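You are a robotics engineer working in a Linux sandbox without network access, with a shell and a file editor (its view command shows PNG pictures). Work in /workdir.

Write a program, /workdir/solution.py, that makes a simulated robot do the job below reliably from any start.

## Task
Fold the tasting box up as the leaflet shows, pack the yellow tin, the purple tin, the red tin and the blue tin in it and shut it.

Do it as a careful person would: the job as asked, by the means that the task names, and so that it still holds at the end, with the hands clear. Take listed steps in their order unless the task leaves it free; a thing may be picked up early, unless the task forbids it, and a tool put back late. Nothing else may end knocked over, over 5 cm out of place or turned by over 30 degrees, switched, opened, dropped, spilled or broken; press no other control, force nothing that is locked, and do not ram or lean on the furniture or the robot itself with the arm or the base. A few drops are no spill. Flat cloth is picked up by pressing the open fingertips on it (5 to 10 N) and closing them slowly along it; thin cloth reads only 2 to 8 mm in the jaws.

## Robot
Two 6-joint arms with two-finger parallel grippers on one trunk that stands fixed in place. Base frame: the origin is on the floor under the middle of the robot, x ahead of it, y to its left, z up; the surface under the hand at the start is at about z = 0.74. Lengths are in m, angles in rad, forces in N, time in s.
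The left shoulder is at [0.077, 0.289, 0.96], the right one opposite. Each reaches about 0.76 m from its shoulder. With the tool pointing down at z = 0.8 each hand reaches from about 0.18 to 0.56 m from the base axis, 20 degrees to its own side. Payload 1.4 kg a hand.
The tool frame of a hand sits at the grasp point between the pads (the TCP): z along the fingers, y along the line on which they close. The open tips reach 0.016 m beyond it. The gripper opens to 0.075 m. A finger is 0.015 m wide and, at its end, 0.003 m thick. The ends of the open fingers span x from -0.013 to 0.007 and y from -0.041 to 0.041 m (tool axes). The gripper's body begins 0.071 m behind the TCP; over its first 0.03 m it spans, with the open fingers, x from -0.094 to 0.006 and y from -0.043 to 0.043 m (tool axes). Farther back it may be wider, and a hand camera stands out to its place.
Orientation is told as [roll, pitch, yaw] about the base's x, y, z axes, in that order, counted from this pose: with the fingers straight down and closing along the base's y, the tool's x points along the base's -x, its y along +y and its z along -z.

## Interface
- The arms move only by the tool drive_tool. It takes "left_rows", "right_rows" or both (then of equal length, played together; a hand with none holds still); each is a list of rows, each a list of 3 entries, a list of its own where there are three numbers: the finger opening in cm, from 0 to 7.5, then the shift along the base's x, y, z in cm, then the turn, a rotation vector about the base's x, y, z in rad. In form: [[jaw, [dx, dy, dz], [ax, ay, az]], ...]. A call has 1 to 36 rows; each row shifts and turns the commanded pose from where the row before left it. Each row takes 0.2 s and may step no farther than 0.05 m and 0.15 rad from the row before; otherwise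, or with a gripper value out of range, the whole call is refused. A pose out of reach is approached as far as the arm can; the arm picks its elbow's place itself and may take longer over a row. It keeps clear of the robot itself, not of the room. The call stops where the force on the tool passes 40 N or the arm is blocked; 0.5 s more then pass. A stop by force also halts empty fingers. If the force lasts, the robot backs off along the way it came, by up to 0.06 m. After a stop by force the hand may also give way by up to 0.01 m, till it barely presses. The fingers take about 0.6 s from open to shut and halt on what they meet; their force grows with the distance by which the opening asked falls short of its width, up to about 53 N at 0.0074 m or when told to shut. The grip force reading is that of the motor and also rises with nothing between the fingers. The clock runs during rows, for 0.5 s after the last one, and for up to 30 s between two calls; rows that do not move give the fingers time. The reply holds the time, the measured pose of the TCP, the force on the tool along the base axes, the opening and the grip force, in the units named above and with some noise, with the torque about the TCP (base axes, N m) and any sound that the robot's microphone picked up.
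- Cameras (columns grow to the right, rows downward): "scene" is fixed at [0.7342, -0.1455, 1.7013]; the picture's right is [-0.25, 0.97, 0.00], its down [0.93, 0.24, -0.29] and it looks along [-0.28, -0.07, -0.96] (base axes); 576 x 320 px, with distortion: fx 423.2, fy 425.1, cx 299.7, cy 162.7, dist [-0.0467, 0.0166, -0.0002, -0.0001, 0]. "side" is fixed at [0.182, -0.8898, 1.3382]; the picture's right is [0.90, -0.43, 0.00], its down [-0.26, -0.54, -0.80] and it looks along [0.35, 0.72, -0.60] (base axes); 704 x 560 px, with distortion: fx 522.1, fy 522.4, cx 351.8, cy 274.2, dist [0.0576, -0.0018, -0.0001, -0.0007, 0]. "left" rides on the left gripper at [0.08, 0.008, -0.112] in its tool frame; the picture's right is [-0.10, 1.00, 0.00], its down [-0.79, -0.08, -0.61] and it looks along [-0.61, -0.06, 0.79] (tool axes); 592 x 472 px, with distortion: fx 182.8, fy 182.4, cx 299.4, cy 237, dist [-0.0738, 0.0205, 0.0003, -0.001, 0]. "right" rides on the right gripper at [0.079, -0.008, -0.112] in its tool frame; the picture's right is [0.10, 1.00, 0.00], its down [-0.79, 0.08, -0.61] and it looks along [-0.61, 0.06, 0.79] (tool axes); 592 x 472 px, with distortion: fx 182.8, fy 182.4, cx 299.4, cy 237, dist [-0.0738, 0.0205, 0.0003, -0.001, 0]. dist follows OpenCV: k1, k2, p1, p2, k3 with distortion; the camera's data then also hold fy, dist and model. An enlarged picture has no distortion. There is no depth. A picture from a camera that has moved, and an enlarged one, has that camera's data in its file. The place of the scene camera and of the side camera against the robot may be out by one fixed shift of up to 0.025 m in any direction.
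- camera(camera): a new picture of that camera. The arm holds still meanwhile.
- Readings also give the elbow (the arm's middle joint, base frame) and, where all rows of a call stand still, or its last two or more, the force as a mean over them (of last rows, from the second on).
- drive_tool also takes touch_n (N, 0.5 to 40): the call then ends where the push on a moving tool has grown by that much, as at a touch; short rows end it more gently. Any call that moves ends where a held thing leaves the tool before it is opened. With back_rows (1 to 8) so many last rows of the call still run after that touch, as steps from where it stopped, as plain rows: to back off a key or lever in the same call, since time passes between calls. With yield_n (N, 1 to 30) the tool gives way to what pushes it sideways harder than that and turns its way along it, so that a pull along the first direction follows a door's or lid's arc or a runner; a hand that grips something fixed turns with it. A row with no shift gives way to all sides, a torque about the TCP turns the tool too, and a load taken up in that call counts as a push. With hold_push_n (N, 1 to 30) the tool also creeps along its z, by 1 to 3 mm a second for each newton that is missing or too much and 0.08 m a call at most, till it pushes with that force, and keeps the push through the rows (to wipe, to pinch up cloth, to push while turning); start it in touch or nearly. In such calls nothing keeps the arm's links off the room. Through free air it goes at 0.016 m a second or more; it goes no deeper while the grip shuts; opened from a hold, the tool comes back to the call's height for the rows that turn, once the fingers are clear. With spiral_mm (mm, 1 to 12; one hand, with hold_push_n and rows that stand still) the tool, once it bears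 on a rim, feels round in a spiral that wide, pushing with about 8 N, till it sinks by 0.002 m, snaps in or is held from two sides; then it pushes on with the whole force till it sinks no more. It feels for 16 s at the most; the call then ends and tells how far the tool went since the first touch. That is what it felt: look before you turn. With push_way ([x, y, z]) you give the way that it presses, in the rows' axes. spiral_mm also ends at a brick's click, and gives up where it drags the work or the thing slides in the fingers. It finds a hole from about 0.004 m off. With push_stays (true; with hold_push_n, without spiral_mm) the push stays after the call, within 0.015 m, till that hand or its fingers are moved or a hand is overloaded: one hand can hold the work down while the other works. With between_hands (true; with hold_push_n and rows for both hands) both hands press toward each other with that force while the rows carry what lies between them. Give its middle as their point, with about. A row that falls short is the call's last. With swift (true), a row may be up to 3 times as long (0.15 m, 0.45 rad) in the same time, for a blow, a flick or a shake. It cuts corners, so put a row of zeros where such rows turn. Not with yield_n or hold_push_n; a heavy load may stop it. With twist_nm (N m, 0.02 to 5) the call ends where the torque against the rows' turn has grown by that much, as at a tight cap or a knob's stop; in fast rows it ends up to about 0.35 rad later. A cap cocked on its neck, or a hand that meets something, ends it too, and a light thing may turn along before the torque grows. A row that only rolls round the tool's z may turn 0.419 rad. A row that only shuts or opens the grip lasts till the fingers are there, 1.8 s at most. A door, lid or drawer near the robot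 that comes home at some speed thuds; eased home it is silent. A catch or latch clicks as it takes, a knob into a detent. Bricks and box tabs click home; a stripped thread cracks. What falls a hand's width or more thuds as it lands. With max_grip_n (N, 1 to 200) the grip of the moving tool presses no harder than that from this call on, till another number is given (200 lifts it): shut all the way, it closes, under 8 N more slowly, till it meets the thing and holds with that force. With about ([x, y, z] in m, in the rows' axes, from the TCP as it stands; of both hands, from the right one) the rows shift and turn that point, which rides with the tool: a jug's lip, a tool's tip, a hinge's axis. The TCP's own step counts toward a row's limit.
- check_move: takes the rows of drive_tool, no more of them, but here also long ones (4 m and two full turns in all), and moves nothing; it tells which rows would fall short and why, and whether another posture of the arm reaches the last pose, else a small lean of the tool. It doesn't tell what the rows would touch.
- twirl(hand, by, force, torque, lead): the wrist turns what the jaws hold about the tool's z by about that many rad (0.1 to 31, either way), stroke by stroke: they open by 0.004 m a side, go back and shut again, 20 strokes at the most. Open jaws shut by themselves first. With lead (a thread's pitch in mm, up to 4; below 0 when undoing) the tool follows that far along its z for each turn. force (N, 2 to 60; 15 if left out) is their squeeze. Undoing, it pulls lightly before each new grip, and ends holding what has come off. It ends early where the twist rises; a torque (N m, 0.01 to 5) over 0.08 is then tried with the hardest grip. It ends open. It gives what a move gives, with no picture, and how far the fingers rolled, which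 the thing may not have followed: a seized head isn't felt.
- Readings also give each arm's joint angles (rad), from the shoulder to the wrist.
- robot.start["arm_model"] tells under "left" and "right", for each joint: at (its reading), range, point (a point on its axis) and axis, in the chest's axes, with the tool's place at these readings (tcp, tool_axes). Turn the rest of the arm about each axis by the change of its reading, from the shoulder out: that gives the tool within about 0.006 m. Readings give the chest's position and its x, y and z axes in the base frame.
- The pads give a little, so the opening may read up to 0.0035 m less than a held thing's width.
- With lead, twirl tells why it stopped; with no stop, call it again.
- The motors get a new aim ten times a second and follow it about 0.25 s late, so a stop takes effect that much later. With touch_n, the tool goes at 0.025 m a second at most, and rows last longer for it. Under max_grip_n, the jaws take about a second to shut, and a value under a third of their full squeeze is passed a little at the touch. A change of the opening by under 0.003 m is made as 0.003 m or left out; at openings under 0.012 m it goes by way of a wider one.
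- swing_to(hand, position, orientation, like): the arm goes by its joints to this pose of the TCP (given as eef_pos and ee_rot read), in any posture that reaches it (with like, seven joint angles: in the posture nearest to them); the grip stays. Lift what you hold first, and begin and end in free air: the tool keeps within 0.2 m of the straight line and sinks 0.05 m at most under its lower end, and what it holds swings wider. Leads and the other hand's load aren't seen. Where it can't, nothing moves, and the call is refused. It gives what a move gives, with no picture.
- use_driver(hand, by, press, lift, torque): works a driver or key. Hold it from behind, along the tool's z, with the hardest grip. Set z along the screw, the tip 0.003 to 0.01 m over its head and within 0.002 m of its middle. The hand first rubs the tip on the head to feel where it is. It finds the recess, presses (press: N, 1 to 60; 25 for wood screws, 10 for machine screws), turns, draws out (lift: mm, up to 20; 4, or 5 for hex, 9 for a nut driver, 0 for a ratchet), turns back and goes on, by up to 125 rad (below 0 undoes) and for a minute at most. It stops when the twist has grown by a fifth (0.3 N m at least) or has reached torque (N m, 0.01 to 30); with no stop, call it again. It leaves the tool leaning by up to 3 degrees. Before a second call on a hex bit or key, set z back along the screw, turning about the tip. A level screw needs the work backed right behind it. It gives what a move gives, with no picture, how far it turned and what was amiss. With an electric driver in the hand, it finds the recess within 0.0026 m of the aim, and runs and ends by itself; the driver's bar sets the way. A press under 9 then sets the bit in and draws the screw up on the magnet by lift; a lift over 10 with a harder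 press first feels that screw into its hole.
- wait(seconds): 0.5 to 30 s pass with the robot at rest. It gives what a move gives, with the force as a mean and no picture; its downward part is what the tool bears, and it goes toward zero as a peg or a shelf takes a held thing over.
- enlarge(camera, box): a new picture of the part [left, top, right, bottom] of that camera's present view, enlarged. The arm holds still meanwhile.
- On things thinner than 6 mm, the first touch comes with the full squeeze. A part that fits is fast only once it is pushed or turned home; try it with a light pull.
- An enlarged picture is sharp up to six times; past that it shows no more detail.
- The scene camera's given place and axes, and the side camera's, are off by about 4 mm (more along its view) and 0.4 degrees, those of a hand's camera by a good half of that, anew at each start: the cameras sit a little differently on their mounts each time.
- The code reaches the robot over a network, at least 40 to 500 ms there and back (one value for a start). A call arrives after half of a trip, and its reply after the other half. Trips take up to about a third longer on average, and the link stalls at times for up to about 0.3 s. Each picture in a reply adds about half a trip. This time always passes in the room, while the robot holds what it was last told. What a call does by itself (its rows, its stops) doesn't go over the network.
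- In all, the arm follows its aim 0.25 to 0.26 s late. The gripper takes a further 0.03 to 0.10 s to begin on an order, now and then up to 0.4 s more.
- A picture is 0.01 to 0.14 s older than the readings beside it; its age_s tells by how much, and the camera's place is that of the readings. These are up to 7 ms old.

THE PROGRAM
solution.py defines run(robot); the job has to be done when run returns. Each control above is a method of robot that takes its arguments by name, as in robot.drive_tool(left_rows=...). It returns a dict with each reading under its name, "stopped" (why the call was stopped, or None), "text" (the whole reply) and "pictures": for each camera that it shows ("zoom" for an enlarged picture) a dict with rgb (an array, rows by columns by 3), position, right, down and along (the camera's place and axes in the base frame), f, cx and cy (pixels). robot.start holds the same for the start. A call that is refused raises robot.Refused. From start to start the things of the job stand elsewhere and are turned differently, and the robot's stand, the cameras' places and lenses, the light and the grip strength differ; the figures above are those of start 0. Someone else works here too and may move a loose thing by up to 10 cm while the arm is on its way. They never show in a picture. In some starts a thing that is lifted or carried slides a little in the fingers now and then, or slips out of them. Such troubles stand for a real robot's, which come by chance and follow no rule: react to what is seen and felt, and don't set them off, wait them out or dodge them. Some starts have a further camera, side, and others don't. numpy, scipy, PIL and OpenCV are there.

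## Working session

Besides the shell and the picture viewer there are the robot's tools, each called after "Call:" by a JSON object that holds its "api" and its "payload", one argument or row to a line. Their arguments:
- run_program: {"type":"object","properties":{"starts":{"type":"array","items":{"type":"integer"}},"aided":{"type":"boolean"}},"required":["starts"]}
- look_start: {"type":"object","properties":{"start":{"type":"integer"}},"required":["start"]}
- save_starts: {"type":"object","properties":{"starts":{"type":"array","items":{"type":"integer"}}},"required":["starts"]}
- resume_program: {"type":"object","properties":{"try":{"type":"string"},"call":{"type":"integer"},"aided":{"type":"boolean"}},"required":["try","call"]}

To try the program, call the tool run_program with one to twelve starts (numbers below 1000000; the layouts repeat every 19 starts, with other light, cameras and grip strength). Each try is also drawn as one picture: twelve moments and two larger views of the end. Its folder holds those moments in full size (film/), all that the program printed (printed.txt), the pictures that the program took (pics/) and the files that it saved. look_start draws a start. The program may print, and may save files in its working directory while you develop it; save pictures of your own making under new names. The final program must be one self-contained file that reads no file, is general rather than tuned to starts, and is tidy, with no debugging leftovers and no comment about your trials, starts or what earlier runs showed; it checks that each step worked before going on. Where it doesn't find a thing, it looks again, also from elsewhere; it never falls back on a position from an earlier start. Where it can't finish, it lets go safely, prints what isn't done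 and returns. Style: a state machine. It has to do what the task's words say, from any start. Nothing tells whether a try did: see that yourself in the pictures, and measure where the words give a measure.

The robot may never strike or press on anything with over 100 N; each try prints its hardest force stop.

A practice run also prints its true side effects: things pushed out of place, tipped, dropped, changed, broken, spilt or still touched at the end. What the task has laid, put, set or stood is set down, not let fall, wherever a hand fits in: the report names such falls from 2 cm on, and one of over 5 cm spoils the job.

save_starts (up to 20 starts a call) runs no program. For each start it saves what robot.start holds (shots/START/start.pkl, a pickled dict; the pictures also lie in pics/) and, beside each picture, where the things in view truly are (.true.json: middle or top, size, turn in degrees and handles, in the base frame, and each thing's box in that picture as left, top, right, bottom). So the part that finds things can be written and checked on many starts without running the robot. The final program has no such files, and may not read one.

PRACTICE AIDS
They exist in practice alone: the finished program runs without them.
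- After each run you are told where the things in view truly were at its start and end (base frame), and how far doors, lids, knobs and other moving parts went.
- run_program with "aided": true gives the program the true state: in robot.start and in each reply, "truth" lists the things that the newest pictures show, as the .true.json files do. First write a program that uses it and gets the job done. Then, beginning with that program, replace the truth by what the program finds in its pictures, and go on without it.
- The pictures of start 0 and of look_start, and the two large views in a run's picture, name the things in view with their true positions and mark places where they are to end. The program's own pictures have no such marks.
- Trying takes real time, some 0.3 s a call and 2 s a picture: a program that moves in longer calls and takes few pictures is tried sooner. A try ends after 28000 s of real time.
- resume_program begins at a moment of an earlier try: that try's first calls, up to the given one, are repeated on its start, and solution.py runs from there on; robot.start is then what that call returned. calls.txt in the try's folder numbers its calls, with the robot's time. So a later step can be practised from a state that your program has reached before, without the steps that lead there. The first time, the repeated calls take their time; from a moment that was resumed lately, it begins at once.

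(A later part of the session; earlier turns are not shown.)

Call:
{"api": "run_program", "payload": {
  "starts": [48,49,50,51,52,53,54,55,56,44,59,60],
  "aided": true
}}

```text
start 48: the program ran to its end; ended at 901 s after 394 calls; force stops 0; side effects: none; picture: runs/073_start48/film.png
truly, at the start (base frame, m): tasting box middle [0.327, -0.184, 0.741], turned -177.0 degrees; tin middle [0.552, -0.016, 0.756], turned 121.0 degrees; tasting box inside top [0.327, -0.186, 0.743], turned -177.0 degrees; tin middle [0.399, 0.101, 0.756], turned 126.0 degrees; tin middle [0.483, 0.222, 0.756], turned 147.0 degrees; tin middle [0.438, 0.015, 0.756], turned -96.0 degrees; tasting box back wall middle [0.333, -0.291, 0.741], turned to -0.0 degrees (shut 90.0, open 0.0); tasting box inner wall middle [0.318, -0.021, 0.741], turned to 0.0 degrees (shut 90.0, open 0.0); tasting box left side middle [0.434, -0.178, 0.741], turned to -0.0 degrees (shut 90.0, open 0.0); tasting box right side middle [0.221, -0.19, 0.741], turned to -0.0 degrees (shut 90.0, open 0.0); tasting box left back ear middle [0.439, -0.284, 0.741], turned to 0.0 degrees (shut 90.0, open 0.0); tasting box right back ear middle [0.227, -0.296, 0.741], turned to 0.0 degrees (shut 90.0, open 0.0); tasting box wall top middle [0.32, -0.049, 0.741], turned to -0.0 degrees (shut 90.0, open 0.0); tasting box front wall middle [0.321, -0.077, 0.741], turned to -0.0 degrees (shut 90.0, open 0.0); tasting box left front ear middle [0.428, -0.071, 0.741], turned to -0.0 degrees (shut 90.0, open 0.0); tasting box right front ear middle [0.215, -0.083, 0.741], turned to -0.0 degrees (shut 90.0, open 0.0)
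truly, at the end (base frame, m): tasting box middle [0.387, 0.091, 0.741], turned 172.0 degrees; tin middle [0.414, 0.055, 0.759], turned 104.0 degrees; tasting box inside top [0.387, 0.089, 0.743], turned 172.0 degrees; tin middle [0.35, 0.062, 0.759], turned 31.0 degrees; tin middle [0.423, 0.115, 0.759], turned 24.0 degrees; tasting box right front ear middle [0.346, 0.176, 0.767], turned to 89.6 degrees (shut 90.0, open 0.0); tasting box wall top middle [0.398, 0.169, 0.791], turned to 92.7 degrees (shut 90.0, open 0.0); tasting box front wall middle [0.398, 0.172, 0.767], turned to 89.4 degrees (shut 90.0, open 0.0); tasting box inner wall middle [0.397, 0.165, 0.767], turned to 86.5 degrees (shut 90.0, open 0.0); tasting box lid flap middle [0.396, 0.161, 0.764], turned to 84.8 degrees (shut 90.0, open 0.0); tasting box right side middle [0.306, 0.102, 0.767], turned to 89.8 degrees (shut 90.0, open 0.0); tasting box right lid wing middle [0.31, 0.097, 0.769], turned to 88.7 degrees (shut 90.0, open 0.0); tasting box left front ear middle [0.449, 0.162, 0.767], turned to 89.6 degrees (shut 90.0, open 0.0); tasting box lid middle [0.386, 0.084, 0.788], turned to 94.9 degrees (shut 90.0, open 0.0); tasting box right back ear middle [0.324, 0.02, 0.767], turned to 89.4 degrees (shut 90.0, open 0.0); tasting box left lid wing middle [0.463, 0.076, 0.769], turned to 89.4 degrees (shut 90.0, open 0.0)
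truly, parts that move: tasting box back wall turns from 90 (shut) to 0 (open) degrees: -0 at the start, -0.1 to 90.5 on the way, 87.6 at the end; tasting box inner wall turns from 90 (shut) to 0 (open) degrees: 0 at the start, 0 to 110.2 on the way, 86.5 at the end; tasting box left side turns from 90 (shut) to 0 (open) degrees: -0 at the start, -0 to 146.1 on the way, 89.8 at the end; tasting box right side turns from 90 (shut) to 0 (open) degrees: -0 at the start, -0 to 160 on the way, 89.8 at the end; tasting box left back ear turns from 90 (shut) to 0 (open) degrees: 0 at the start, -27.5 to 146.5 on the way, 89.4 at the end; tasting box right back ear turns from 90 (shut) to 0 (open) degrees: 0 at the start, -75.3 to 145.6 on the way, 89.4 at the end; tasting box wall top turns from 90 (shut) to 0 (open) degrees: -0 at the start, -0.1 to 94.1 on the way, 92.7 at the end; tasting box front wall turns from 90 (shut) to 0 (open) degrees: -0 at the start, -0.3 to 90.6 on the way, 89.4 at the end
The box is folded, packed and shut.
END DONE t901 real 1348 cpu 84 looks 116

start 49: the program ran to its end; ended at 812 s after 372 calls; force stops 0; side effects: none; picture: runs/073_start49/film.png
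truly, at the start (base frame, m): tasting box middle [0.383, 0.035, 0.741], turned -145.0 degrees; tin middle [0.298, 0.361, 0.756], turned 149.0 degrees; tasting box inside top [0.384, 0.034, 0.743], turned -145.0 degrees; tin middle [0.373, 0.318, 0.756], turned -4.0 degrees; tin middle [0.58, 0.211, 0.756], turned 4.0 degrees; tin middle [0.441, 0.394, 0.756], turned -117.0 degrees; tasting box right side middle [0.295, -0.025, 0.741], turned to -0.0 degrees (shut 90.0, open 0.0); tasting box right front ear middle [0.234, 0.064, 0.741], turned to -0.0 degrees (shut 90.0, open 0.0); tasting box front wall middle [0.322, 0.123, 0.741], turned to -0.0 degrees (shut 90.0, open 0.0); tasting box wall top middle [0.306, 0.147, 0.741], turned to -0.0 degrees (shut 90.0, open 0.0); tasting box right back ear middle [0.355, -0.112, 0.741], turned to 0.0 degrees (shut 90.0, open 0.0); tasting box inner wall middle [0.29, 0.17, 0.741], turned to 0.0 degrees (shut 90.0, open 0.0); tasting box back wall middle [0.443, -0.052, 0.741], turned to -0.0 degrees (shut 90.0, open 0.0); tasting box left side middle [0.471, 0.096, 0.741], turned to -0.0 degrees (shut 90.0, open 0.0); tasting box left front ear middle [0.41, 0.184, 0.741], turned to -0.0 degrees (shut 90.0, open 0.0); tasting box right lid wing middle [0.424, -0.193, 0.741], turned to 0.0 degrees (shut 90.0, open 0.0)
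truly, at the end (base frame, m): tasting box middle [0.39, 0.079, 0.741], turned 172.0 degrees; tin middle [0.42, 0.041, 0.759], turned 48.0 degrees; tasting box inside top [0.39, 0.077, 0.743], turned 172.0 degrees; tin middle [0.355, 0.051, 0.759], turned 9.0 degrees; tin middle [0.427, 0.1, 0.759], turned -59.0 degrees; tin middle [0.36, 0.11, 0.759], turned -180.0 degrees; tasting box right front ear middle [0.349, 0.164, 0.767], turned to 89.6 degrees (shut 90.0, open 0.0); tasting box wall top middle [0.401, 0.157, 0.791], turned to 92.8 degrees (shut 90.0, open 0.0); tasting box front wall middle [0.401, 0.16, 0.767], turned to 89.4 degrees (shut 90.0, open 0.0); tasting box inner wall middle [0.4, 0.153, 0.767], turned to 86.4 degrees (shut 90.0, open 0.0); tasting box lid flap middle [0.4, 0.149, 0.764], turned to 84.8 degrees (shut 90.0, open 0.0); tasting box right side middle [0.31, 0.09, 0.767], turned to 89.8 degrees (shut 90.0, open 0.0); tasting box right lid wing middle [0.313, 0.085, 0.769], turned to 88.3 degrees (shut 90.0, open 0.0); tasting box left front ear middle [0.453, 0.15, 0.767], turned to 89.6 degrees (shut 90.0, open 0.0); tasting box lid middle [0.39, 0.072, 0.788], turned to 94.9 degrees (shut 90.0, open 0.0); tasting box right back ear middle [0.327, 0.008, 0.767], turned to 89.4 degrees (shut 90.0, open 0.0)
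truly, parts that move: tasting box right side turns from 90 (shut) to 0 (open) degrees: -0 at the start, -0 to 159.2 on the way, 89.8 at the end; tasting box right front ear turns from 90 (shut) to 0 (open) degrees: -0 at the start, -72.3 to 146.2 on the way, 89.6 at the end; tasting box front wall turns from 90 (shut) to 0 (open) degrees: -0 at the start, -0.1 to 90.6 on the way, 89.4 at the end; tasting box wall top turns from 90 (shut) to 0 (open) degrees: -0 at the start, -0 to 97.9 on the way, 92.8 at the end; tasting box right back ear turns from 90 (shut) to 0 (open) degrees: 0 at the start, -72.3 to 146.2 on the way, 89.4 at the end; tasting box inner wall turns from 90 (shut) to 0 (open) degrees: 0 at the start, 0 to 109.6 on the way, 86.4 at the end; tasting box back wall turns from 90 (shut) to 0 (open) degrees: -0 at the start, -0.4 to 90.5 on the way, 87.6 at the end; tasting box left side turns from 90 (shut) to 0 (open) degrees: -0 at the start, -0 to 159.9 on the way, 89.8 at the end
TROUBLE front_wall t418 ['front_wall']: the tabs did not click home
The box is folded, packed and shut.
END DONE t812 real 1262 cpu 85 looks 108

start 50: the program ran to its end; ended at 901 s after 394 calls; force stops 1, the hardest at 40 N; side effects: none; picture: runs/073_start50/film.png
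truly, at the start (base frame, m): tasting box middle [0.383, -0.058, 0.741], turned 157.0 degrees; tin middle [0.345, 0.318, 0.756], turned -159.0 degrees; tasting box inside top [0.383, -0.06, 0.743], turned 157.0 degrees; tin middle [0.384, 0.212, 0.756], turned 2.0 degrees; tin middle [0.61, 0.313, 0.756], turned -79.0 degrees; tin middle [0.518, 0.345, 0.756], turned -120.0 degrees; tasting box right side middle [0.285, -0.017, 0.741], turned to -0.0 degrees (shut 90.0, open 0.0); tasting box right front ear middle [0.326, 0.082, 0.741], turned to -0.0 degrees (shut 90.0, open 0.0); tasting box right back ear middle [0.244, -0.116, 0.741], turned to 0.0 degrees (shut 90.0, open 0.0); tasting box front wall middle [0.424, 0.04, 0.741], turned to -0.0 degrees (shut 90.0, open 0.0); tasting box back wall middle [0.343, -0.157, 0.741], turned to -0.0 degrees (shut 90.0, open 0.0); tasting box wall top middle [0.435, 0.067, 0.741], turned to -0.0 degrees (shut 90.0, open 0.0); tasting box inner wall middle [0.446, 0.092, 0.741], turned to -0.0 degrees (shut 90.0, open 0.0); tasting box right lid wing middle [0.213, -0.217, 0.741], turned to 0.0 degrees (shut 90.0, open 0.0); tasting box left side middle [0.482, -0.099, 0.741], turned to -0.0 degrees (shut 90.0, open 0.0); tasting box lid middle [0.304, -0.251, 0.741], turned to -0.0 degrees (shut 90.0, open 0.0)
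truly, at the end (base frame, m): tasting box middle [0.402, 0.101, 0.741], turned 172.0 degrees; tasting box inside top [0.402, 0.1, 0.743], turned 172.0 degrees; tin middle [0.366, 0.073, 0.759], turned 29.0 degrees; tin middle [0.439, 0.125, 0.759], turned -38.0 degrees; tin middle [0.375, 0.133, 0.759], turned 171.0 degrees; tasting box right front ear middle [0.362, 0.186, 0.767], turned to 89.6 degrees (shut 90.0, open 0.0); tasting box wall top middle [0.414, 0.179, 0.791], turned to 92.5 degrees (shut 90.0, open 0.0); tasting box front wall middle [0.414, 0.182, 0.767], turned to 89.4 degrees (shut 90.0, open 0.0); tasting box inner wall middle [0.413, 0.175, 0.767], turned to 86.6 degrees (shut 90.0, open 0.0); tasting box lid flap middle [0.412, 0.171, 0.764], turned to 84.8 degrees (shut 90.0, open 0.0); tasting box right side middle [0.322, 0.113, 0.767], turned to 89.8 degrees (shut 90.0, open 0.0); tasting box right lid wing middle [0.325, 0.108, 0.769], turned to 88.3 degrees (shut 90.0, open 0.0); tasting box lid middle [0.401, 0.094, 0.788], turned to 94.9 degrees (shut 90.0, open 0.0); tasting box left front ear middle [0.465, 0.171, 0.767], turned to 89.6 degrees (shut 90.0, open 0.0); tasting box right back ear middle [0.338, 0.031, 0.767], turned to 89.4 degrees (shut 90.0, open 0.0); tasting box left lid wing middle [0.478, 0.085, 0.769], turned to 89.2 degrees (shut 90.0, open 0.0)
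truly, parts that move: tasting box right side turns from 90 (shut) to 0 (open) degrees: -0 at the start, -0 to 160.4 on the way, 89.8 at the end; tasting box right front ear turns from 90 (shut) to 0 (open) degrees: -0 at the start, -76.5 to 146.4 on the way, 89.6 at the end; tasting box right back ear turns from 90 (shut) to 0 (open) degrees: 0 at the start, -76.5 to 146.4 on the way, 89.4 at the end; tasting box front wall turns from 90 (shut) to 0 (open) degrees: -0 at the start, -0.1 to 90.6 on the way, 89.4 at the end; tasting box back wall turns from 90 (shut) to 0 (open) degrees: -0 at the start, -0.1 to 90.5 on the way, 87.6 at the end; tasting box wall top turns from 90 (shut) to 0 (open) degrees: -0 at the start, -0 to 97.3 on the way, 92.5 at the end; tasting box inner wall turns from 90 (shut) to 0 (open) degrees: -0 at the start, -0 to 110.1 on the way, 86.6 at the end; tasting box right lid wing turns from 90 (shut) to 0 (open) degrees: 0 at the start, 0 to 153.8 on the way, 88.3 at the end
TROUBLE lid t674 ['raise_lid', 'go', 'go']: stopped in row 5 (right hand): the force on the tool passed its limit at 40 N (the readings are from after
The box is folded, packed and shut.
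END DONE t901 real 1355 cpu 87 looks 118

start 51: the program ran to its end; ended at 877 s after 371 calls; force stops 0; side effects: none; picture: runs/073_start51/film.png
truly, at the start (base frame, m): tasting box middle [0.296, -0.124, 0.741], turned -177.0 degrees; tin middle [0.479, 0.151, 0.756], turned 44.0 degrees; tasting box inside top [0.296, -0.125, 0.743], turned -177.0 degrees; tin middle [0.467, 0.27, 0.756], turned -44.0 degrees; tin middle [0.359, 0.287, 0.756], turned -19.0 degrees; tin middle [0.302, 0.142, 0.756], turned -169.0 degrees; tasting box front wall middle [0.291, -0.017, 0.741], turned to -0.0 degrees (shut 90.0, open 0.0); tasting box wall top middle [0.289, 0.011, 0.741], turned to -0.0 degrees (shut 90.0, open 0.0); tasting box inner wall middle [0.288, 0.039, 0.741], turned to 0.0 degrees (shut 90.0, open 0.0); tasting box right front ear middle [0.184, -0.022, 0.741], turned to -0.0 degrees (shut 90.0, open 0.0); tasting box left front ear middle [0.397, -0.011, 0.741], turned to -0.0 degrees (shut 90.0, open 0.0); tasting box right side middle [0.19, -0.129, 0.741], turned to -0.0 degrees (shut 90.0, open 0.0); tasting box left side middle [0.403, -0.118, 0.741], turned to -0.0 degrees (shut 90.0, open 0.0); tasting box back wall middle [0.302, -0.23, 0.741], turned to -0.0 degrees (shut 90.0, open 0.0); tasting box right back ear middle [0.196, -0.235, 0.741], turned to 0.0 degrees (shut 90.0, open 0.0); tasting box left back ear middle [0.408, -0.224, 0.741], turned to 0.0 degrees (shut 90.0, open 0.0)
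truly, at the end (base frame, m): tasting box middle [0.402, 0.078, 0.741], turned 173.0 degrees; tin middle [0.431, 0.04, 0.759], turned -3.0 degrees; tasting box inside top [0.402, 0.076, 0.743], turned 173.0 degrees; tin middle [0.373, 0.111, 0.759], turned 177.0 degrees; tasting box wall top middle [0.412, 0.156, 0.791], turned to 92.9 degrees (shut 90.0, open 0.0); tasting box front wall middle [0.412, 0.159, 0.767], turned to 89.4 degrees (shut 90.0, open 0.0); tasting box inner wall middle [0.411, 0.152, 0.766], turned to 86.2 degrees (shut 90.0, open 0.0); tasting box lid flap middle [0.411, 0.148, 0.764], turned to 84.8 degrees (shut 90.0, open 0.0); tasting box right side middle [0.321, 0.089, 0.767], turned to 89.8 degrees (shut 90.0, open 0.0); tasting box right lid wing middle [0.324, 0.083, 0.769], turned to 89.0 degrees (shut 90.0, open 0.0); tasting box left front ear middle [0.464, 0.149, 0.767], turned to 89.6 degrees (shut 90.0, open 0.0); tasting box lid middle [0.401, 0.071, 0.788], turned to 94.9 degrees (shut 90.0, open 0.0); tasting box right back ear middle [0.339, 0.007, 0.767], turned to 89.4 degrees (shut 90.0, open 0.0); tasting box left lid wing middle [0.478, 0.064, 0.769], turned to 89.2 degrees (shut 90.0, open 0.0); tasting box left side middle [0.483, 0.068, 0.767], turned to 89.8 degrees (shut 90.0, open 0.0); tasting box back wall middle [0.391, -0.004, 0.767], turned to 87.6 degrees (shut 90.0, open 0.0)
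truly, parts that move: tasting box front wall turns from 90 (shut) to 0 (open) degrees: -0 at the start, -0.1 to 90.6 on the way, 89.4 at the end; tasting box wall top turns from 90 (shut) to 0 (open) degrees: -0 at the start, -0 to 97.3 on the way, 92.9 at the end; tasting box inner wall turns from 90 (shut) to 0 (open) degrees: 0 at the start, 0 to 109.7 on the way, 86.2 at the end; tasting box right front ear turns from 90 (shut) to 0 (open) degrees: -0 at the start, -72 to 146 on the way, 89.6 at the end; tasting box left front ear turns from 90 (shut) to 0 (open) degrees: -0 at the start, -54.3 to 146.5 on the way, 89.6 at the end; tasting box right side turns from 90 (shut) to 0 (open) degrees: -0 at the start, -0 to 159 on the way, 89.8 at the end; tasting box left side turns from 90 (shut) to 0 (open) degrees: -0 at the start, -0 to 154.6 on the way, 89.8 at the end; tasting box back wall turns from 90 (shut) to 0 (open) degrees: -0 at the start, -0.1 to 90.5 on the way, 87.6 at the end
TROUBLE pack t560 ['carry', 'go', 'go']: stopped in row 6 (left hand): the held thing left the tool; the commanded pose is now the measured one
The box is folded, packed and shut.
END DONE t877 real 1314 cpu 91 looks 110

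start 52: the program ran to its end; ended at 877 s after 379 calls; force stops 0; side effects: none; picture: runs/073_start52/film.png
truly, at the start (base frame, m): tasting box middle [0.311, -0.061, 0.741], turned 169.0 degrees; tin middle [0.237, 0.182, 0.756], turned 109.0 degrees; tasting box inside top [0.311, -0.063, 0.743], turned 169.0 degrees; tin middle [0.337, 0.193, 0.756], turned 121.0 degrees; tin middle [0.447, 0.299, 0.756], turned 118.0 degrees; tin middle [0.488, 0.197, 0.756], turned 111.0 degrees; tasting box right side middle [0.207, -0.04, 0.741], turned to -0.0 degrees (shut 90.0, open 0.0); tasting box front wall middle [0.332, 0.044, 0.741], turned to -0.0 degrees (shut 90.0, open 0.0); tasting box right front ear middle [0.228, 0.065, 0.741], turned to -0.0 degrees (shut 90.0, open 0.0); tasting box wall top middle [0.338, 0.071, 0.741], turned to -0.0 degrees (shut 90.0, open 0.0); tasting box back wall middle [0.29, -0.166, 0.741], turned to -0.0 degrees (shut 90.0, open 0.0); tasting box right back ear middle [0.186, -0.144, 0.741], turned to 0.0 degrees (shut 90.0, open 0.0); tasting box inner wall middle [0.343, 0.099, 0.741], turned to 0.0 degrees (shut 90.0, open 0.0); tasting box left side middle [0.416, -0.082, 0.741], turned to -0.0 degrees (shut 90.0, open 0.0); tasting box left front ear middle [0.437, 0.023, 0.741], turned to -0.0 degrees (shut 90.0, open 0.0); tasting box left back ear middle [0.395, -0.186, 0.741], turned to 0.0 degrees (shut 90.0, open 0.0)
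truly, at the end (base frame, m): tasting box middle [0.39, 0.103, 0.741], turned 172.0 degrees; tin middle [0.418, 0.064, 0.759], turned 138.0 degrees; tasting box inside top [0.39, 0.101, 0.743], turned 172.0 degrees; tin middle [0.351, 0.074, 0.759], turned 152.0 degrees; tin middle [0.427, 0.127, 0.759], turned -11.0 degrees; tasting box right front ear middle [0.349, 0.188, 0.767], turned to 89.6 degrees (shut 90.0, open 0.0); tasting box wall top middle [0.401, 0.181, 0.791], turned to 92.5 degrees (shut 90.0, open 0.0); tasting box front wall middle [0.402, 0.184, 0.767], turned to 89.4 degrees (shut 90.0, open 0.0); tasting box inner wall middle [0.401, 0.177, 0.767], turned to 86.6 degrees (shut 90.0, open 0.0); tasting box lid flap middle [0.4, 0.172, 0.764], turned to 84.8 degrees (shut 90.0, open 0.0); tasting box right side middle [0.309, 0.115, 0.767], turned to 89.7 degrees (shut 90.0, open 0.0); tasting box right lid wing middle [0.313, 0.109, 0.769], turned to 88.9 degrees (shut 90.0, open 0.0); tasting box left front ear middle [0.453, 0.173, 0.767], turned to 89.6 degrees (shut 90.0, open 0.0); tasting box lid middle [0.389, 0.096, 0.788], turned to 94.9 degrees (shut 90.0, open 0.0); tasting box right back ear middle [0.326, 0.033, 0.767], turned to 89.4 degrees (shut 90.0, open 0.0); tasting box left lid wing middle [0.466, 0.087, 0.769], turned to 89.6 degrees (shut 90.0, open 0.0)
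truly, parts that move: tasting box right side turns from 90 (shut) to 0 (open) degrees: -0 at the start, -0 to 158.6 on the way, 89.7 at the end; tasting box front wall turns from 90 (shut) to 0 (open) degrees: -0 at the start, -0 to 90.6 on the way, 89.4 at the end; tasting box right front ear turns from 90 (shut) to 0 (open) degrees: -0 at the start, -70.1 to 146.6 on the way, 89.6 at the end; tasting box wall top turns from 90 (shut) to 0 (open) degrees: -0 at the start, -0 to 97.7 on the way, 92.5 at the end; tasting box back wall turns from 90 (shut) to 0 (open) degrees: -0 at the start, -0.5 to 90.5 on the way, 87.6 at the end; tasting box right back ear turns from 90 (shut) to 0 (open) degrees: 0 at the start, -70.1 to 145.7 on the way, 89.4 at the end; tasting box inner wall turns from 90 (shut) to 0 (open) degrees: 0 at the start, -0.1 to 109.7 on the way, 86.6 at the end; tasting box left side turns from 90 (shut) to 0 (open) degrees: -0 at the start, -0 to 157.3 on the way, 89.8 at the end
TROUBLE pack t598 ['carry', 'go', 'go']: stopped in row 5 (left hand): the held thing left the tool; the commanded pose is now the measured one
The box is folded, packed and shut.
END DONE t877 real 1310 cpu 80 looks 114

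start 53: the program ran to its end; ended at 937 s after 429 calls; force stops 0; side effects: none; picture: runs/073_start53/film.png
truly, at the start (base frame, m): tasting box middle [0.317, -0.237, 0.741], turned 170.0 degrees; tin middle [0.324, 0.054, 0.756], turned -176.0 degrees; tasting box inside top [0.317, -0.239, 0.743], turned 170.0 degrees; tin middle [0.405, 0.106, 0.756], turned -78.0 degrees; tin middle [0.423, 0.217, 0.756], turned 167.0 degrees; tin middle [0.442, -0.003, 0.756], turned 29.0 degrees; tasting box front wall middle [0.335, -0.132, 0.741], turned to -0.0 degrees (shut 90.0, open 0.0); tasting box wall top middle [0.34, -0.104, 0.741], turned to -0.0 degrees (shut 90.0, open 0.0); tasting box right front ear middle [0.23, -0.114, 0.741], turned to -0.0 degrees (shut 90.0, open 0.0); tasting box inner wall middle [0.344, -0.076, 0.741], turned to 0.0 degrees (shut 90.0, open 0.0); tasting box right side middle [0.212, -0.22, 0.741], turned to -0.0 degrees (shut 90.0, open 0.0); tasting box left front ear middle [0.44, -0.149, 0.741], turned to -0.0 degrees (shut 90.0, open 0.0); tasting box left side middle [0.422, -0.255, 0.741], turned to -0.0 degrees (shut 90.0, open 0.0); tasting box back wall middle [0.299, -0.343, 0.741], turned to -0.0 degrees (shut 90.0, open 0.0); tasting box right back ear middle [0.195, -0.324, 0.741], turned to 0.0 degrees (shut 90.0, open 0.0); tasting box left back ear middle [0.405, -0.36, 0.741], turned to 0.0 degrees (shut 90.0, open 0.0)
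truly, at the end (base frame, m): tasting box middle [0.382, 0.088, 0.741], turned 173.0 degrees; tin middle [0.412, 0.053, 0.759], turned -162.0 degrees; tasting box inside top [0.382, 0.087, 0.743], turned 173.0 degrees; tin middle [0.348, 0.06, 0.759], turned -63.0 degrees; tin middle [0.421, 0.11, 0.759], turned 96.0 degrees; tin middle [0.354, 0.118, 0.759], turned 18.0 degrees; tasting box right front ear middle [0.34, 0.172, 0.767], turned to 89.6 degrees (shut 90.0, open 0.0); tasting box wall top middle [0.392, 0.166, 0.791], turned to 93.9 degrees (shut 90.0, open 0.0); tasting box front wall middle [0.392, 0.17, 0.767], turned to 89.5 degrees (shut 90.0, open 0.0); tasting box inner wall middle [0.391, 0.162, 0.766], turned to 85.3 degrees (shut 90.0, open 0.0); tasting box lid flap middle [0.391, 0.158, 0.764], turned to 84.8 degrees (shut 90.0, open 0.0); tasting box right side middle [0.301, 0.098, 0.767], turned to 89.8 degrees (shut 90.0, open 0.0); tasting box right lid wing middle [0.305, 0.093, 0.769], turned to 87.9 degrees (shut 90.0, open 0.0); tasting box left front ear middle [0.444, 0.16, 0.767], turned to 89.6 degrees (shut 90.0, open 0.0); tasting box lid middle [0.382, 0.081, 0.788], turned to 94.9 degrees (shut 90.0, open 0.0); tasting box right back ear middle [0.32, 0.017, 0.767], turned to 89.4 degrees (shut 90.0, open 0.0)
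truly, parts that move: tasting box front wall turns from 90 (shut) to 0 (open) degrees: -0 at the start, -0 to 90.6 on the way, 89.5 at the end; tasting box wall top turns from 90 (shut) to 0 (open) degrees: -0 at the start, -0.3 to 97.2 on the way, 93.9 at the end; tasting box right front ear turns from 90 (shut) to 0 (open) degrees: -0 at the start, -73.2 to 146.1 on the way, 89.6 at the end; tasting box inner wall turns from 90 (shut) to 0 (open) degrees: 0 at the start, 0 to 110.3 on the way, 85.3 at the end; tasting box right side turns from 90 (shut) to 0 (open) degrees: -0 at the start, -0 to 159.4 on the way, 89.8 at the end; tasting box left front ear turns from 90 (shut) to 0 (open) degrees: -0 at the start, -56.5 to 141.6 on the way, 89.6 at the end; tasting box left side turns from 90 (shut) to 0 (open) degrees: -0 at the start, -0 to 155.3 on the way, 89.8 at the end; tasting box back wall turns from 90 (shut) to 0 (open) degrees: -0 at the start, -0.1 to 90.5 on the way, 87.6 at the end
The box is folded, packed and shut.
END DONE t937 real 1419 cpu 88 looks 129

start 54: the program ran to its end; ended at 1019 s after 433 calls; force stops 0; side effects: none; picture: runs/073_start54/film.png
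truly, at the start (base frame, m): tasting box middle [0.265, 0.007, 0.741], turned -165.0 degrees; tin middle [0.43, 0.085, 0.756], turned 0.0 degrees; tasting box inside top [0.266, 0.006, 0.743], turned -165.0 degrees; tin middle [0.203, 0.244, 0.756], turned -67.0 degrees; tin middle [0.445, 0.335, 0.756], turned 142.0 degrees; tin middle [0.411, 0.244, 0.756], turned -55.0 degrees; tasting box lid flap middle [0.346, -0.287, 0.741], turned to 0.0 degrees (shut 90.0, open 0.0); tasting box right lid wing middle [0.229, -0.222, 0.741], turned to 0.0 degrees (shut 90.0, open 0.0); tasting box lid middle [0.321, -0.193, 0.741], turned to 0.0 degrees (shut 90.0, open 0.0); tasting box left lid wing middle [0.414, -0.171, 0.741], turned to 0.0 degrees (shut 90.0, open 0.0); tasting box inner wall middle [0.222, 0.165, 0.741], turned to 0.0 degrees (shut 90.0, open 0.0); tasting box left front ear middle [0.34, 0.139, 0.741], turned to -0.0 degrees (shut 90.0, open 0.0); tasting box right back ear middle [0.191, -0.123, 0.741], turned to 0.0 degrees (shut 90.0, open 0.0); tasting box back wall middle [0.294, -0.096, 0.741], turned to -0.0 degrees (shut 90.0, open 0.0); tasting box wall top middle [0.23, 0.138, 0.741], turned to -0.0 degrees (shut 90.0, open 0.0); tasting box front wall middle [0.237, 0.11, 0.741], turned to -0.0 degrees (shut 90.0, open 0.0)
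truly, at the end (base frame, m): tasting box middle [0.396, 0.092, 0.741], turned 172.0 degrees; tin middle [0.425, 0.054, 0.759], turned -21.0 degrees; tasting box inside top [0.396, 0.09, 0.743], turned 172.0 degrees; tin middle [0.356, 0.065, 0.759], turned -85.0 degrees; tin middle [0.433, 0.115, 0.759], turned 0.0 degrees; tin middle [0.367, 0.125, 0.759], turned -99.0 degrees; tasting box right front ear middle [0.356, 0.177, 0.767], turned to 89.6 degrees (shut 90.0, open 0.0); tasting box wall top middle [0.407, 0.17, 0.791], turned to 92.8 degrees (shut 90.0, open 0.0); tasting box front wall middle [0.408, 0.173, 0.767], turned to 89.4 degrees (shut 90.0, open 0.0); tasting box inner wall middle [0.407, 0.166, 0.767], turned to 86.4 degrees (shut 90.0, open 0.0); tasting box lid flap middle [0.406, 0.161, 0.764], turned to 84.8 degrees (shut 90.0, open 0.0); tasting box right side middle [0.315, 0.104, 0.767], turned to 89.8 degrees (shut 90.0, open 0.0); tasting box right lid wing middle [0.319, 0.098, 0.769], turned to 88.4 degrees (shut 90.0, open 0.0); tasting box lid middle [0.395, 0.085, 0.788], turned to 94.9 degrees (shut 90.0, open 0.0); tasting box left front ear middle [0.459, 0.162, 0.767], turned to 89.6 degrees (shut 90.0, open 0.0); tasting box right back ear middle [0.332, 0.022, 0.767], turned to 89.4 degrees (shut 90.0, open 0.0)
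truly, parts that move: tasting box lid flap turns from 90 (shut) to 0 (open) degrees: 0 at the start, -15.3 to 106.1 on the way, 84.8 at the end; tasting box right lid wing turns from 90 (shut) to 0 (open) degrees: 0 at the start, 0 to 153.5 on the way, 88.4 at the end; tasting box lid turns from 90 (shut) to 0 (open) degrees: 0 at the start, 0 to 94.9 on the way, 94.9 at the end; tasting box left lid wing turns from 90 (shut) to 0 (open) degrees: 0 at the start, 0 to 156.1 on the way, 90.9 at the end; tasting box inner wall turns from 90 (shut) to 0 (open) degrees: 0 at the start, 0 to 109.8 on the way, 86.4 at the end; tasting box left front ear turns from 90 (shut) to 0 (open) degrees: -0 at the start, -54.2 to 146.3 on the way, 89.6 at the end; tasting box right back ear turns from 90 (shut) to 0 (open) degrees: 0 at the start, -73.9 to 146.2 on the way, 89.4 at the end; tasting box back wall turns from 90 (shut) to 0 (open) degrees: -0 at the start, -0.1 to 90.5 on the way, 87.6 at the end
TROUBLE front_wall t553 ['front_wall']: the tabs did not click home
The box is folded, packed and shut.
END DONE t1018 real 1489 cpu 96 looks 124

start 55: the program ran to its end; ended at 973 s after 382 calls; force stops 0; side effects: none; picture: runs/073_start55/film.png
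truly, at the start (base frame, m): tasting box middle [0.492, -0.183, 0.741], turned 142.0 degrees; tin middle [0.415, 0.279, 0.756], turned -156.0 degrees; tasting box inside top [0.491, -0.185, 0.743], turned 142.0 degrees; tin middle [0.391, 0.051, 0.756], turned 122.0 degrees; tin middle [0.49, 0.13, 0.756], turned 127.0 degrees; tin middle [0.596, 0.098, 0.756], turned 50.0 degrees; tasting box right back ear middle [0.343, -0.202, 0.741], turned to 0.0 degrees (shut 90.0, open 0.0); tasting box right side middle [0.407, -0.118, 0.741], turned to -0.0 degrees (shut 90.0, open 0.0); tasting box right lid wing middle [0.286, -0.292, 0.741], turned to 0.0 degrees (shut 90.0, open 0.0); tasting box back wall middle [0.427, -0.268, 0.741], turned to -0.0 degrees (shut 90.0, open 0.0); tasting box right front ear middle [0.473, -0.033, 0.741], turned to -0.0 degrees (shut 90.0, open 0.0); tasting box lid middle [0.365, -0.348, 0.741], turned to 0.0 degrees (shut 90.0, open 0.0); tasting box front wall middle [0.557, -0.099, 0.741], turned to -0.0 degrees (shut 90.0, open 0.0); tasting box lid flap middle [0.305, -0.425, 0.741], turned to 0.0 degrees (shut 90.0, open 0.0); tasting box left back ear middle [0.511, -0.333, 0.741], turned to 0.0 degrees (shut 90.0, open 0.0); tasting box wall top middle [0.574, -0.076, 0.741], turned to -0.0 degrees (shut 90.0, open 0.0)
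truly, at the end (base frame, m): tasting box middle [0.404, 0.079, 0.741], turned 173.0 degrees; tin middle [0.434, 0.043, 0.759], turned 162.0 degrees; tasting box inside top [0.404, 0.078, 0.743], turned 173.0 degrees; tin middle [0.371, 0.052, 0.759], turned 169.0 degrees; tin middle [0.44, 0.104, 0.759], turned 29.0 degrees; tin middle [0.377, 0.112, 0.759], turned 124.0 degrees; tasting box right front ear middle [0.362, 0.164, 0.767], turned to 89.6 degrees (shut 90.0, open 0.0); tasting box wall top middle [0.414, 0.157, 0.791], turned to 92.6 degrees (shut 90.0, open 0.0); tasting box front wall middle [0.414, 0.161, 0.767], turned to 89.4 degrees (shut 90.0, open 0.0); tasting box inner wall middle [0.413, 0.154, 0.767], turned to 86.6 degrees (shut 90.0, open 0.0); tasting box lid flap middle [0.413, 0.149, 0.764], turned to 84.8 degrees (shut 90.0, open 0.0); tasting box right side middle [0.323, 0.09, 0.767], turned to 90.0 degrees (shut 90.0, open 0.0); tasting box right lid wing middle [0.327, 0.084, 0.769], turned to 89.0 degrees (shut 90.0, open 0.0); tasting box left front ear middle [0.466, 0.151, 0.767], turned to 89.6 degrees (shut 90.0, open 0.0); tasting box lid middle [0.403, 0.072, 0.788], turned to 94.9 degrees (shut 90.0, open 0.0); tasting box right back ear middle [0.341, 0.008, 0.767], turned to 89.5 degrees (shut 90.0, open 0.0)
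truly, parts that move: tasting box right back ear turns from 90 (shut) to 0 (open) degrees: 0 at the start, -76.1 to 146.5 on the way, 89.5 at the end; tasting box right side turns from 90 (shut) to 0 (open) degrees: -0 at the start, -0 to 160.3 on the way, 90 at the end; tasting box right lid wing turns from 90 (shut) to 0 (open) degrees: 0 at the start, 0 to 154.4 on the way, 89 at the end; tasting box back wall turns from 90 (shut) to 0 (open) degrees: -0 at the start, -0.7 to 90.5 on the way, 87.6 at the end; tasting box right front ear turns from 90 (shut) to 0 (open) degrees: -0 at the start, -76.1 to 146.2 on the way, 89.6 at the end; tasting box lid turns from 90 (shut) to 0 (open) degrees: 0 at the start, 0 to 94.9 on the way, 94.9 at the end; tasting box front wall turns from 90 (shut) to 0 (open) degrees: -0 at the start, -0.1 to 90.6 on the way, 89.4 at the end; tasting box lid flap turns from 90 (shut) to 0 (open) degrees: 0 at the start, -14.1 to 101.3 on the way, 84.8 at the end
The box is folded, packed and shut.
END DONE t972 real 1415 cpu 89 looks 112

start 56: the program ran to its end; ended at 864 s after 417 calls; force stops 0; side effects: none; picture: runs/073_start56/film.png
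truly, at the start (base frame, m): tasting box middle [0.367, -0.15, 0.741], turned 175.0 degrees; tin middle [0.39, 0.38, 0.756], turned -97.0 degrees; tasting box inside top [0.367, -0.152, 0.743], turned 175.0 degrees; tin middle [0.552, 0.267, 0.756], turned -150.0 degrees; tin middle [0.274, 0.299, 0.756], turned 157.0 degrees; tin middle [0.374, 0.106, 0.756], turned 144.0 degrees; tasting box right front ear middle [0.271, -0.033, 0.741], turned to -0.0 degrees (shut 90.0, open 0.0); tasting box wall top middle [0.379, -0.016, 0.741], turned to -0.0 degrees (shut 90.0, open 0.0); tasting box inner wall middle [0.382, 0.012, 0.741], turned to 0.0 degrees (shut 90.0, open 0.0); tasting box front wall middle [0.377, -0.044, 0.741], turned to -0.0 degrees (shut 90.0, open 0.0); tasting box right side middle [0.26, -0.14, 0.741], turned to -0.0 degrees (shut 90.0, open 0.0); tasting box left front ear middle [0.483, -0.053, 0.741], turned to -0.0 degrees (shut 90.0, open 0.0); tasting box right back ear middle [0.251, -0.246, 0.741], turned to 0.0 degrees (shut 90.0, open 0.0); tasting box left side middle [0.473, -0.16, 0.741], turned to -0.0 degrees (shut 90.0, open 0.0); tasting box back wall middle [0.357, -0.257, 0.741], turned to -0.0 degrees (shut 90.0, open 0.0); box leaflet middle [0.617, -0.119, 0.873], turned -99.0 degrees
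truly, at the end (base frame, m): tasting box middle [0.391, 0.087, 0.741], turned 172.0 degrees; tin middle [0.412, 0.049, 0.759], turned -152.0 degrees; tasting box inside top [0.391, 0.085, 0.743], turned 172.0 degrees; tin middle [0.358, 0.062, 0.759], turned -80.0 degrees; tin middle [0.43, 0.115, 0.759], turned 38.0 degrees; tin middle [0.362, 0.122, 0.759], turned 127.0 degrees; tasting box right front ear middle [0.351, 0.172, 0.767], turned to 89.6 degrees (shut 90.0, open 0.0); tasting box wall top middle [0.403, 0.164, 0.791], turned to 94.0 degrees (shut 90.0, open 0.0); tasting box front wall middle [0.404, 0.167, 0.767], turned to 89.5 degrees (shut 90.0, open 0.0); tasting box inner wall middle [0.403, 0.16, 0.766], turned to 85.1 degrees (shut 90.0, open 0.0); tasting box lid flap middle [0.402, 0.156, 0.764], turned to 84.8 degrees (shut 90.0, open 0.0); tasting box right side middle [0.311, 0.099, 0.767], turned to 89.8 degrees (shut 90.0, open 0.0); tasting box right lid wing middle [0.314, 0.093, 0.769], turned to 88.0 degrees (shut 90.0, open 0.0); tasting box left front ear middle [0.455, 0.156, 0.767], turned to 89.6 degrees (shut 90.0, open 0.0); tasting box lid middle [0.39, 0.079, 0.788], turned to 94.9 degrees (shut 90.0, open 0.0); tasting box right back ear middle [0.327, 0.017, 0.767], turned to 89.4 degrees (shut 90.0, open 0.0)
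truly, parts that move: tasting box right front ear turns from 90 (shut) to 0 (open) degrees: -0 at the start, -73 to 146 on the way, 89.6 at the end; tasting box wall top turns from 90 (shut) to 0 (open) degrees: -0 at the start, -0 to 97.3 on the way, 94 at the end; tasting box inner wall turns from 90 (shut) to 0 (open) degrees: 0 at the start, 0 to 107.5 on the way, 85.1 at the end; tasting box front wall turns from 90 (shut) to 0 (open) degrees: -0 at the start, -0 to 90.6 on the way, 89.5 at the end; tasting box right side turns from 90 (shut) to 0 (open) degrees: -0 at the start, -0 to 159.4 on the way, 89.8 at the end; tasting box left front ear turns from 90 (shut) to 0 (open) degrees: -0 at the start, -27.5 to 142.1 on the way, 89.6 at the end; tasting box right back ear turns from 90 (shut) to 0 (open) degrees: 0 at the start, -73 to 146 on the way, 89.4 at the end; tasting box left side turns from 90 (shut) to 0 (open) degrees: -0 at the start, -0 to 147.5 on the way, 89.8 at the end
The box is folded, packed and shut.
END DONE t864 real 1367 cpu 88 looks 127

start 44: the program ran to its end; ended at 1009 s after 417 calls; force stops 0; side effects: none; picture: runs/073_start44/film.png
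truly, at the start (base frame, m): tasting box middle [0.491, -0.192, 0.741], turned 174.0 degrees; tin middle [0.417, 0.178, 0.756], turned -164.0 degrees; tasting box inside top [0.491, -0.194, 0.743], turned 174.0 degrees; tin middle [0.601, 0.094, 0.756], turned -10.0 degrees; tin middle [0.538, 0.246, 0.756], turned -106.0 degrees; tin middle [0.446, 0.102, 0.756], turned -104.0 degrees; tasting box right front ear middle [0.396, -0.075, 0.741], turned to -0.0 degrees (shut 90.0, open 0.0); tasting box right side middle [0.385, -0.181, 0.741], turned to -0.0 degrees (shut 90.0, open 0.0); tasting box right back ear middle [0.374, -0.287, 0.741], turned to 0.0 degrees (shut 90.0, open 0.0); tasting box front wall middle [0.502, -0.086, 0.741], turned to -0.0 degrees (shut 90.0, open 0.0); tasting box wall top middle [0.505, -0.058, 0.741], turned to -0.0 degrees (shut 90.0, open 0.0); tasting box inner wall middle [0.508, -0.03, 0.741], turned to 0.0 degrees (shut 90.0, open 0.0); tasting box back wall middle [0.48, -0.299, 0.741], turned to -0.0 degrees (shut 90.0, open 0.0); tasting box right lid wing middle [0.374, -0.393, 0.741], turned to 0.0 degrees (shut 90.0, open 0.0); tasting box left front ear middle [0.608, -0.096, 0.741], turned to -0.0 degrees (shut 90.0, open 0.0); tasting box left side middle [0.597, -0.203, 0.741], turned to -0.0 degrees (shut 90.0, open 0.0)
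truly, at the end (base frame, m): tasting box middle [0.399, 0.095, 0.741], turned 172.0 degrees; tin middle [0.424, 0.059, 0.759], turned 169.0 degrees; tasting box inside top [0.398, 0.093, 0.743], turned 172.0 degrees; tin middle [0.363, 0.066, 0.759], turned -139.0 degrees; tin middle [0.436, 0.119, 0.759], turned -180.0 degrees; tin middle [0.37, 0.131, 0.759], turned -99.0 degrees; tasting box right front ear middle [0.358, 0.18, 0.767], turned to 89.6 degrees (shut 90.0, open 0.0); tasting box wall top middle [0.409, 0.173, 0.791], turned to 93.1 degrees (shut 90.0, open 0.0); tasting box front wall middle [0.41, 0.176, 0.767], turned to 89.4 degrees (shut 90.0, open 0.0); tasting box inner wall middle [0.409, 0.169, 0.766], turned to 86.1 degrees (shut 90.0, open 0.0); tasting box lid flap middle [0.408, 0.164, 0.764], turned to 84.8 degrees (shut 90.0, open 0.0); tasting box right side middle [0.318, 0.106, 0.767], turned to 89.8 degrees (shut 90.0, open 0.0); tasting box right lid wing middle [0.321, 0.101, 0.769], turned to 89.3 degrees (shut 90.0, open 0.0); tasting box left front ear middle [0.461, 0.165, 0.767], turned to 89.6 degrees (shut 90.0, open 0.0); tasting box lid middle [0.398, 0.088, 0.788], turned to 94.9 degrees (shut 90.0, open 0.0); tasting box right back ear middle [0.335, 0.024, 0.767], turned to 89.4 degrees (shut 90.0, open 0.0)
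truly, parts that move: tasting box right front ear turns from 90 (shut) to 0 (open) degrees: -0 at the start, -74.1 to 146 on the way, 89.6 at the end; tasting box right side turns from 90 (shut) to 0 (open) degrees: -0 at the start, -0 to 159.7 on the way, 89.8 at the end; tasting box right back ear turns from 90 (shut) to 0 (open) degrees: 0 at the start, -74.1 to 145.8 on the way, 89.4 at the end; tasting box front wall turns from 90 (shut) to 0 (open) degrees: -0 at the start, -0.1 to 90.6 on the way, 89.4 at the end; tasting box wall top turns from 90 (shut) to 0 (open) degrees: -0 at the start, -0.1 to 96.7 on the way, 93.1 at the end; tasting box inner wall turns from 90 (shut) to 0 (open) degrees: 0 at the start, 0 to 110.6 on the way, 86.1 at the end; tasting box back wall turns from 90 (shut) to 0 (open) degrees: -0 at the start, -0 to 90.5 on the way, 87.6 at the end; tasting box right lid wing turns from 90 (shut) to 0 (open) degrees: 0 at the start, 0 to 154.9 on the way, 89.3 at the end
TROUBLE pack t710 ['carry', 'go', 'go']: stopped in row 10 (left hand): the held thing left the tool; the commanded pose is now the measured one
The box is folded, packed and shut.
END DONE t1009 real 1415 cpu 86 looks 121

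start 59: the program ran to its end; ended at 1129 s after 520 calls; force stops 0; side effects: none; picture: runs/073_start59/film.png
truly, at the start (base frame, m): tasting box middle [0.26, -0.112, 0.741], turned 168.0 degrees; tin middle [0.197, 0.199, 0.756], turned 34.0 degrees; tasting box inside top [0.259, -0.114, 0.743], turned 168.0 degrees; tin middle [0.385, 0.149, 0.756], turned 64.0 degrees; tin middle [0.493, 0.134, 0.756], turned -61.0 degrees; tin middle [0.192, 0.298, 0.756], turned -169.0 degrees; tasting box front wall middle [0.282, -0.008, 0.741], turned to -0.0 degrees (shut 90.0, open 0.0); tasting box wall top middle [0.288, 0.02, 0.741], turned to -0.0 degrees (shut 90.0, open 0.0); tasting box inner wall middle [0.294, 0.047, 0.741], turned to -0.0 degrees (shut 90.0, open 0.0); tasting box right front ear middle [0.178, 0.015, 0.741], turned to -0.0 degrees (shut 90.0, open 0.0); tasting box right side middle [0.155, -0.09, 0.741], turned to -0.0 degrees (shut 90.0, open 0.0); tasting box left front ear middle [0.386, -0.03, 0.741], turned to -0.0 degrees (shut 90.0, open 0.0); tasting box left side middle [0.364, -0.135, 0.741], turned to -0.0 degrees (shut 90.0, open 0.0); tasting box back wall middle [0.237, -0.217, 0.741], turned to -0.0 degrees (shut 90.0, open 0.0); tasting box right back ear middle [0.133, -0.194, 0.741], turned to 0.0 degrees (shut 90.0, open 0.0); tasting box left back ear middle [0.341, -0.239, 0.741], turned to 0.0 degrees (shut 90.0, open 0.0)
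truly, at the end (base frame, m): tasting box middle [0.399, 0.083, 0.741], turned 168.0 degrees; tin middle [0.423, 0.047, 0.759], turned -41.0 degrees; tasting box inside top [0.399, 0.081, 0.743], turned 168.0 degrees; tin middle [0.361, 0.059, 0.759], turned 91.0 degrees; tin middle [0.435, 0.103, 0.759], turned -166.0 degrees; tin middle [0.37, 0.118, 0.759], turned 178.0 degrees; tasting box right front ear middle [0.364, 0.17, 0.767], turned to 89.6 degrees (shut 90.0, open 0.0); tasting box wall top middle [0.415, 0.16, 0.791], turned to 93.9 degrees (shut 90.0, open 0.0); tasting box front wall middle [0.416, 0.163, 0.767], turned to 89.5 degrees (shut 90.0, open 0.0); tasting box right side middle [0.319, 0.1, 0.767], turned to 89.8 degrees (shut 90.0, open 0.0); tasting box inner wall middle [0.414, 0.157, 0.766], turned to 86.4 degrees (shut 90.0, open 0.0); tasting box right lid wing middle [0.322, 0.094, 0.769], turned to 88.2 degrees (shut 90.0, open 0.0); tasting box lid flap middle [0.414, 0.152, 0.764], turned to 83.5 degrees (shut 90.0, open 0.0); tasting box lid middle [0.398, 0.076, 0.788], turned to 94.9 degrees (shut 90.0, open 0.0); tasting box left front ear middle [0.466, 0.149, 0.767], turned to 89.6 degrees (shut 90.0, open 0.0); tasting box right back ear middle [0.331, 0.017, 0.767], turned to 89.4 degrees (shut 90.0, open 0.0)
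truly, parts that move: tasting box front wall turns from 90 (shut) to 0 (open) degrees: -0 at the start, -0 to 90.6 on the way, 89.5 at the end; tasting box wall top turns from 90 (shut) to 0 (open) degrees: -0 at the start, -0 to 97.4 on the way, 93.9 at the end; tasting box inner wall turns from 90 (shut) to 0 (open) degrees: -0 at the start, -0 to 109.7 on the way, 86.4 at the end; tasting box right front ear turns from 90 (shut) to 0 (open) degrees: -0 at the start, -69 to 151.7 on the way, 89.6 at the end; tasting box right side turns from 90 (shut) to 0 (open) degrees: -0 at the start, -0 to 158.3 on the way, 89.8 at the end; tasting box left front ear turns from 90 (shut) to 0 (open) degrees: -0 at the start, -75.4 to 141.6 on the way, 89.6 at the end; tasting box left side turns from 90 (shut) to 0 (open) degrees: -0 at the start, -0 to 160 on the way, 89.8 at the end; tasting box back wall turns from 90 (shut) to 0 (open) degrees: -0 at the start, -0.4 to 90.5 on the way, 87.6 at the end
TROUBLE shut t950 ['shut']: the lid does not stay shut
TROUBLE shut t1018 ['shut', 'tuck_in']: the lid did not come over
The box is folded, packed and shut.
END DONE t1129 real 1644 cpu 137 looks 145

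start 60: the program ran to its end; ended at 875 s after 409 calls; force stops 0; side effects: none; picture: runs/073_start60/film.png
truly, at the start (base frame, m): tasting box middle [0.309, -0.119, 0.741], turned -153.0 degrees; tin middle [0.437, 0.159, 0.756], turned -172.0 degrees; tasting box inside top [0.31, -0.121, 0.743], turned -153.0 degrees; tin middle [0.352, 0.241, 0.756], turned -99.0 degrees; tin middle [0.224, 0.164, 0.756], turned -91.0 degrees; tin middle [0.228, 0.276, 0.756], turned -106.0 degrees; tasting box front wall middle [0.261, -0.024, 0.741], turned to -0.0 degrees (shut 90.0, open 0.0); tasting box wall top middle [0.248, 0.001, 0.741], turned to -0.0 degrees (shut 90.0, open 0.0); tasting box inner wall middle [0.235, 0.026, 0.741], turned to 0.0 degrees (shut 90.0, open 0.0); tasting box left front ear middle [0.355, 0.025, 0.741], turned to -0.0 degrees (shut 90.0, open 0.0); tasting box right front ear middle [0.165, -0.072, 0.741], turned to -0.0 degrees (shut 90.0, open 0.0); tasting box left side middle [0.404, -0.071, 0.741], turned to -0.0 degrees (shut 90.0, open 0.0); tasting box right side middle [0.214, -0.167, 0.741], turned to -0.0 degrees (shut 90.0, open 0.0); tasting box back wall middle [0.357, -0.214, 0.741], turned to -0.0 degrees (shut 90.0, open 0.0); tasting box left back ear middle [0.452, -0.166, 0.741], turned to 0.0 degrees (shut 90.0, open 0.0); tasting box right back ear middle [0.262, -0.262, 0.741], turned to 0.0 degrees (shut 90.0, open 0.0)
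truly, at the end (base frame, m): tasting box middle [0.375, 0.074, 0.741], turned 173.0 degrees; tin middle [0.402, 0.039, 0.759], turned 133.0 degrees; tasting box inside top [0.375, 0.072, 0.743], turned 173.0 degrees; tin middle [0.339, 0.046, 0.759], turned -82.0 degrees; tin middle [0.41, 0.096, 0.759], turned -177.0 degrees; tin middle [0.345, 0.104, 0.759], turned -108.0 degrees; tasting box right front ear middle [0.333, 0.159, 0.767], turned to 89.6 degrees (shut 90.0, open 0.0); tasting box wall top middle [0.385, 0.152, 0.791], turned to 92.7 degrees (shut 90.0, open 0.0); tasting box front wall middle [0.386, 0.155, 0.767], turned to 89.4 degrees (shut 90.0, open 0.0); tasting box inner wall middle [0.385, 0.148, 0.767], turned to 86.5 degrees (shut 90.0, open 0.0); tasting box lid flap middle [0.384, 0.144, 0.764], turned to 84.8 degrees (shut 90.0, open 0.0); tasting box right side middle [0.294, 0.085, 0.767], turned to 89.8 degrees (shut 90.0, open 0.0); tasting box right lid wing middle [0.298, 0.079, 0.769], turned to 88.7 degrees (shut 90.0, open 0.0); tasting box left front ear middle [0.437, 0.145, 0.767], turned to 89.6 degrees (shut 90.0, open 0.0); tasting box lid middle [0.374, 0.067, 0.788], turned to 94.9 degrees (shut 90.0, open 0.0); tasting box right back ear middle [0.312, 0.003, 0.767], turned to 89.4 degrees (shut 90.0, open 0.0)
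truly, parts that move: tasting box front wall turns from 90 (shut) to 0 (open) degrees: -0 at the start, -0.1 to 90.6 on the way, 89.4 at the end; tasting box wall top turns from 90 (shut) to 0 (open) degrees: -0 at the start, -0 to 97.1 on the way, 92.7 at the end; tasting box inner wall turns from 90 (shut) to 0 (open) degrees: 0 at the start, -0.1 to 109.6 on the way, 86.5 at the end; tasting box left front ear turns from 90 (shut) to 0 (open) degrees: -0 at the start, -60.9 to 139.5 on the way, 89.6 at the end; tasting box right front ear turns from 90 (shut) to 0 (open) degrees: -0 at the start, -73.6 to 145.8 on the way, 89.6 at the end; tasting box left side turns from 90 (shut) to 0 (open) degrees: -0 at the start, -0 to 156.5 on the way, 89.8 at the end; tasting box right side turns from 90 (shut) to 0 (open) degrees: -0 at the start, -0 to 159.4 on the way, 89.8 at the end; tasting box back wall turns from 90 (shut) to 0 (open) degrees: -0 at the start, -0.2 to 90.5 on the way, 87.6 at the end
The box is folded, packed and shut.
END DONE t875 real 1357 cpu 92 looks 119
```

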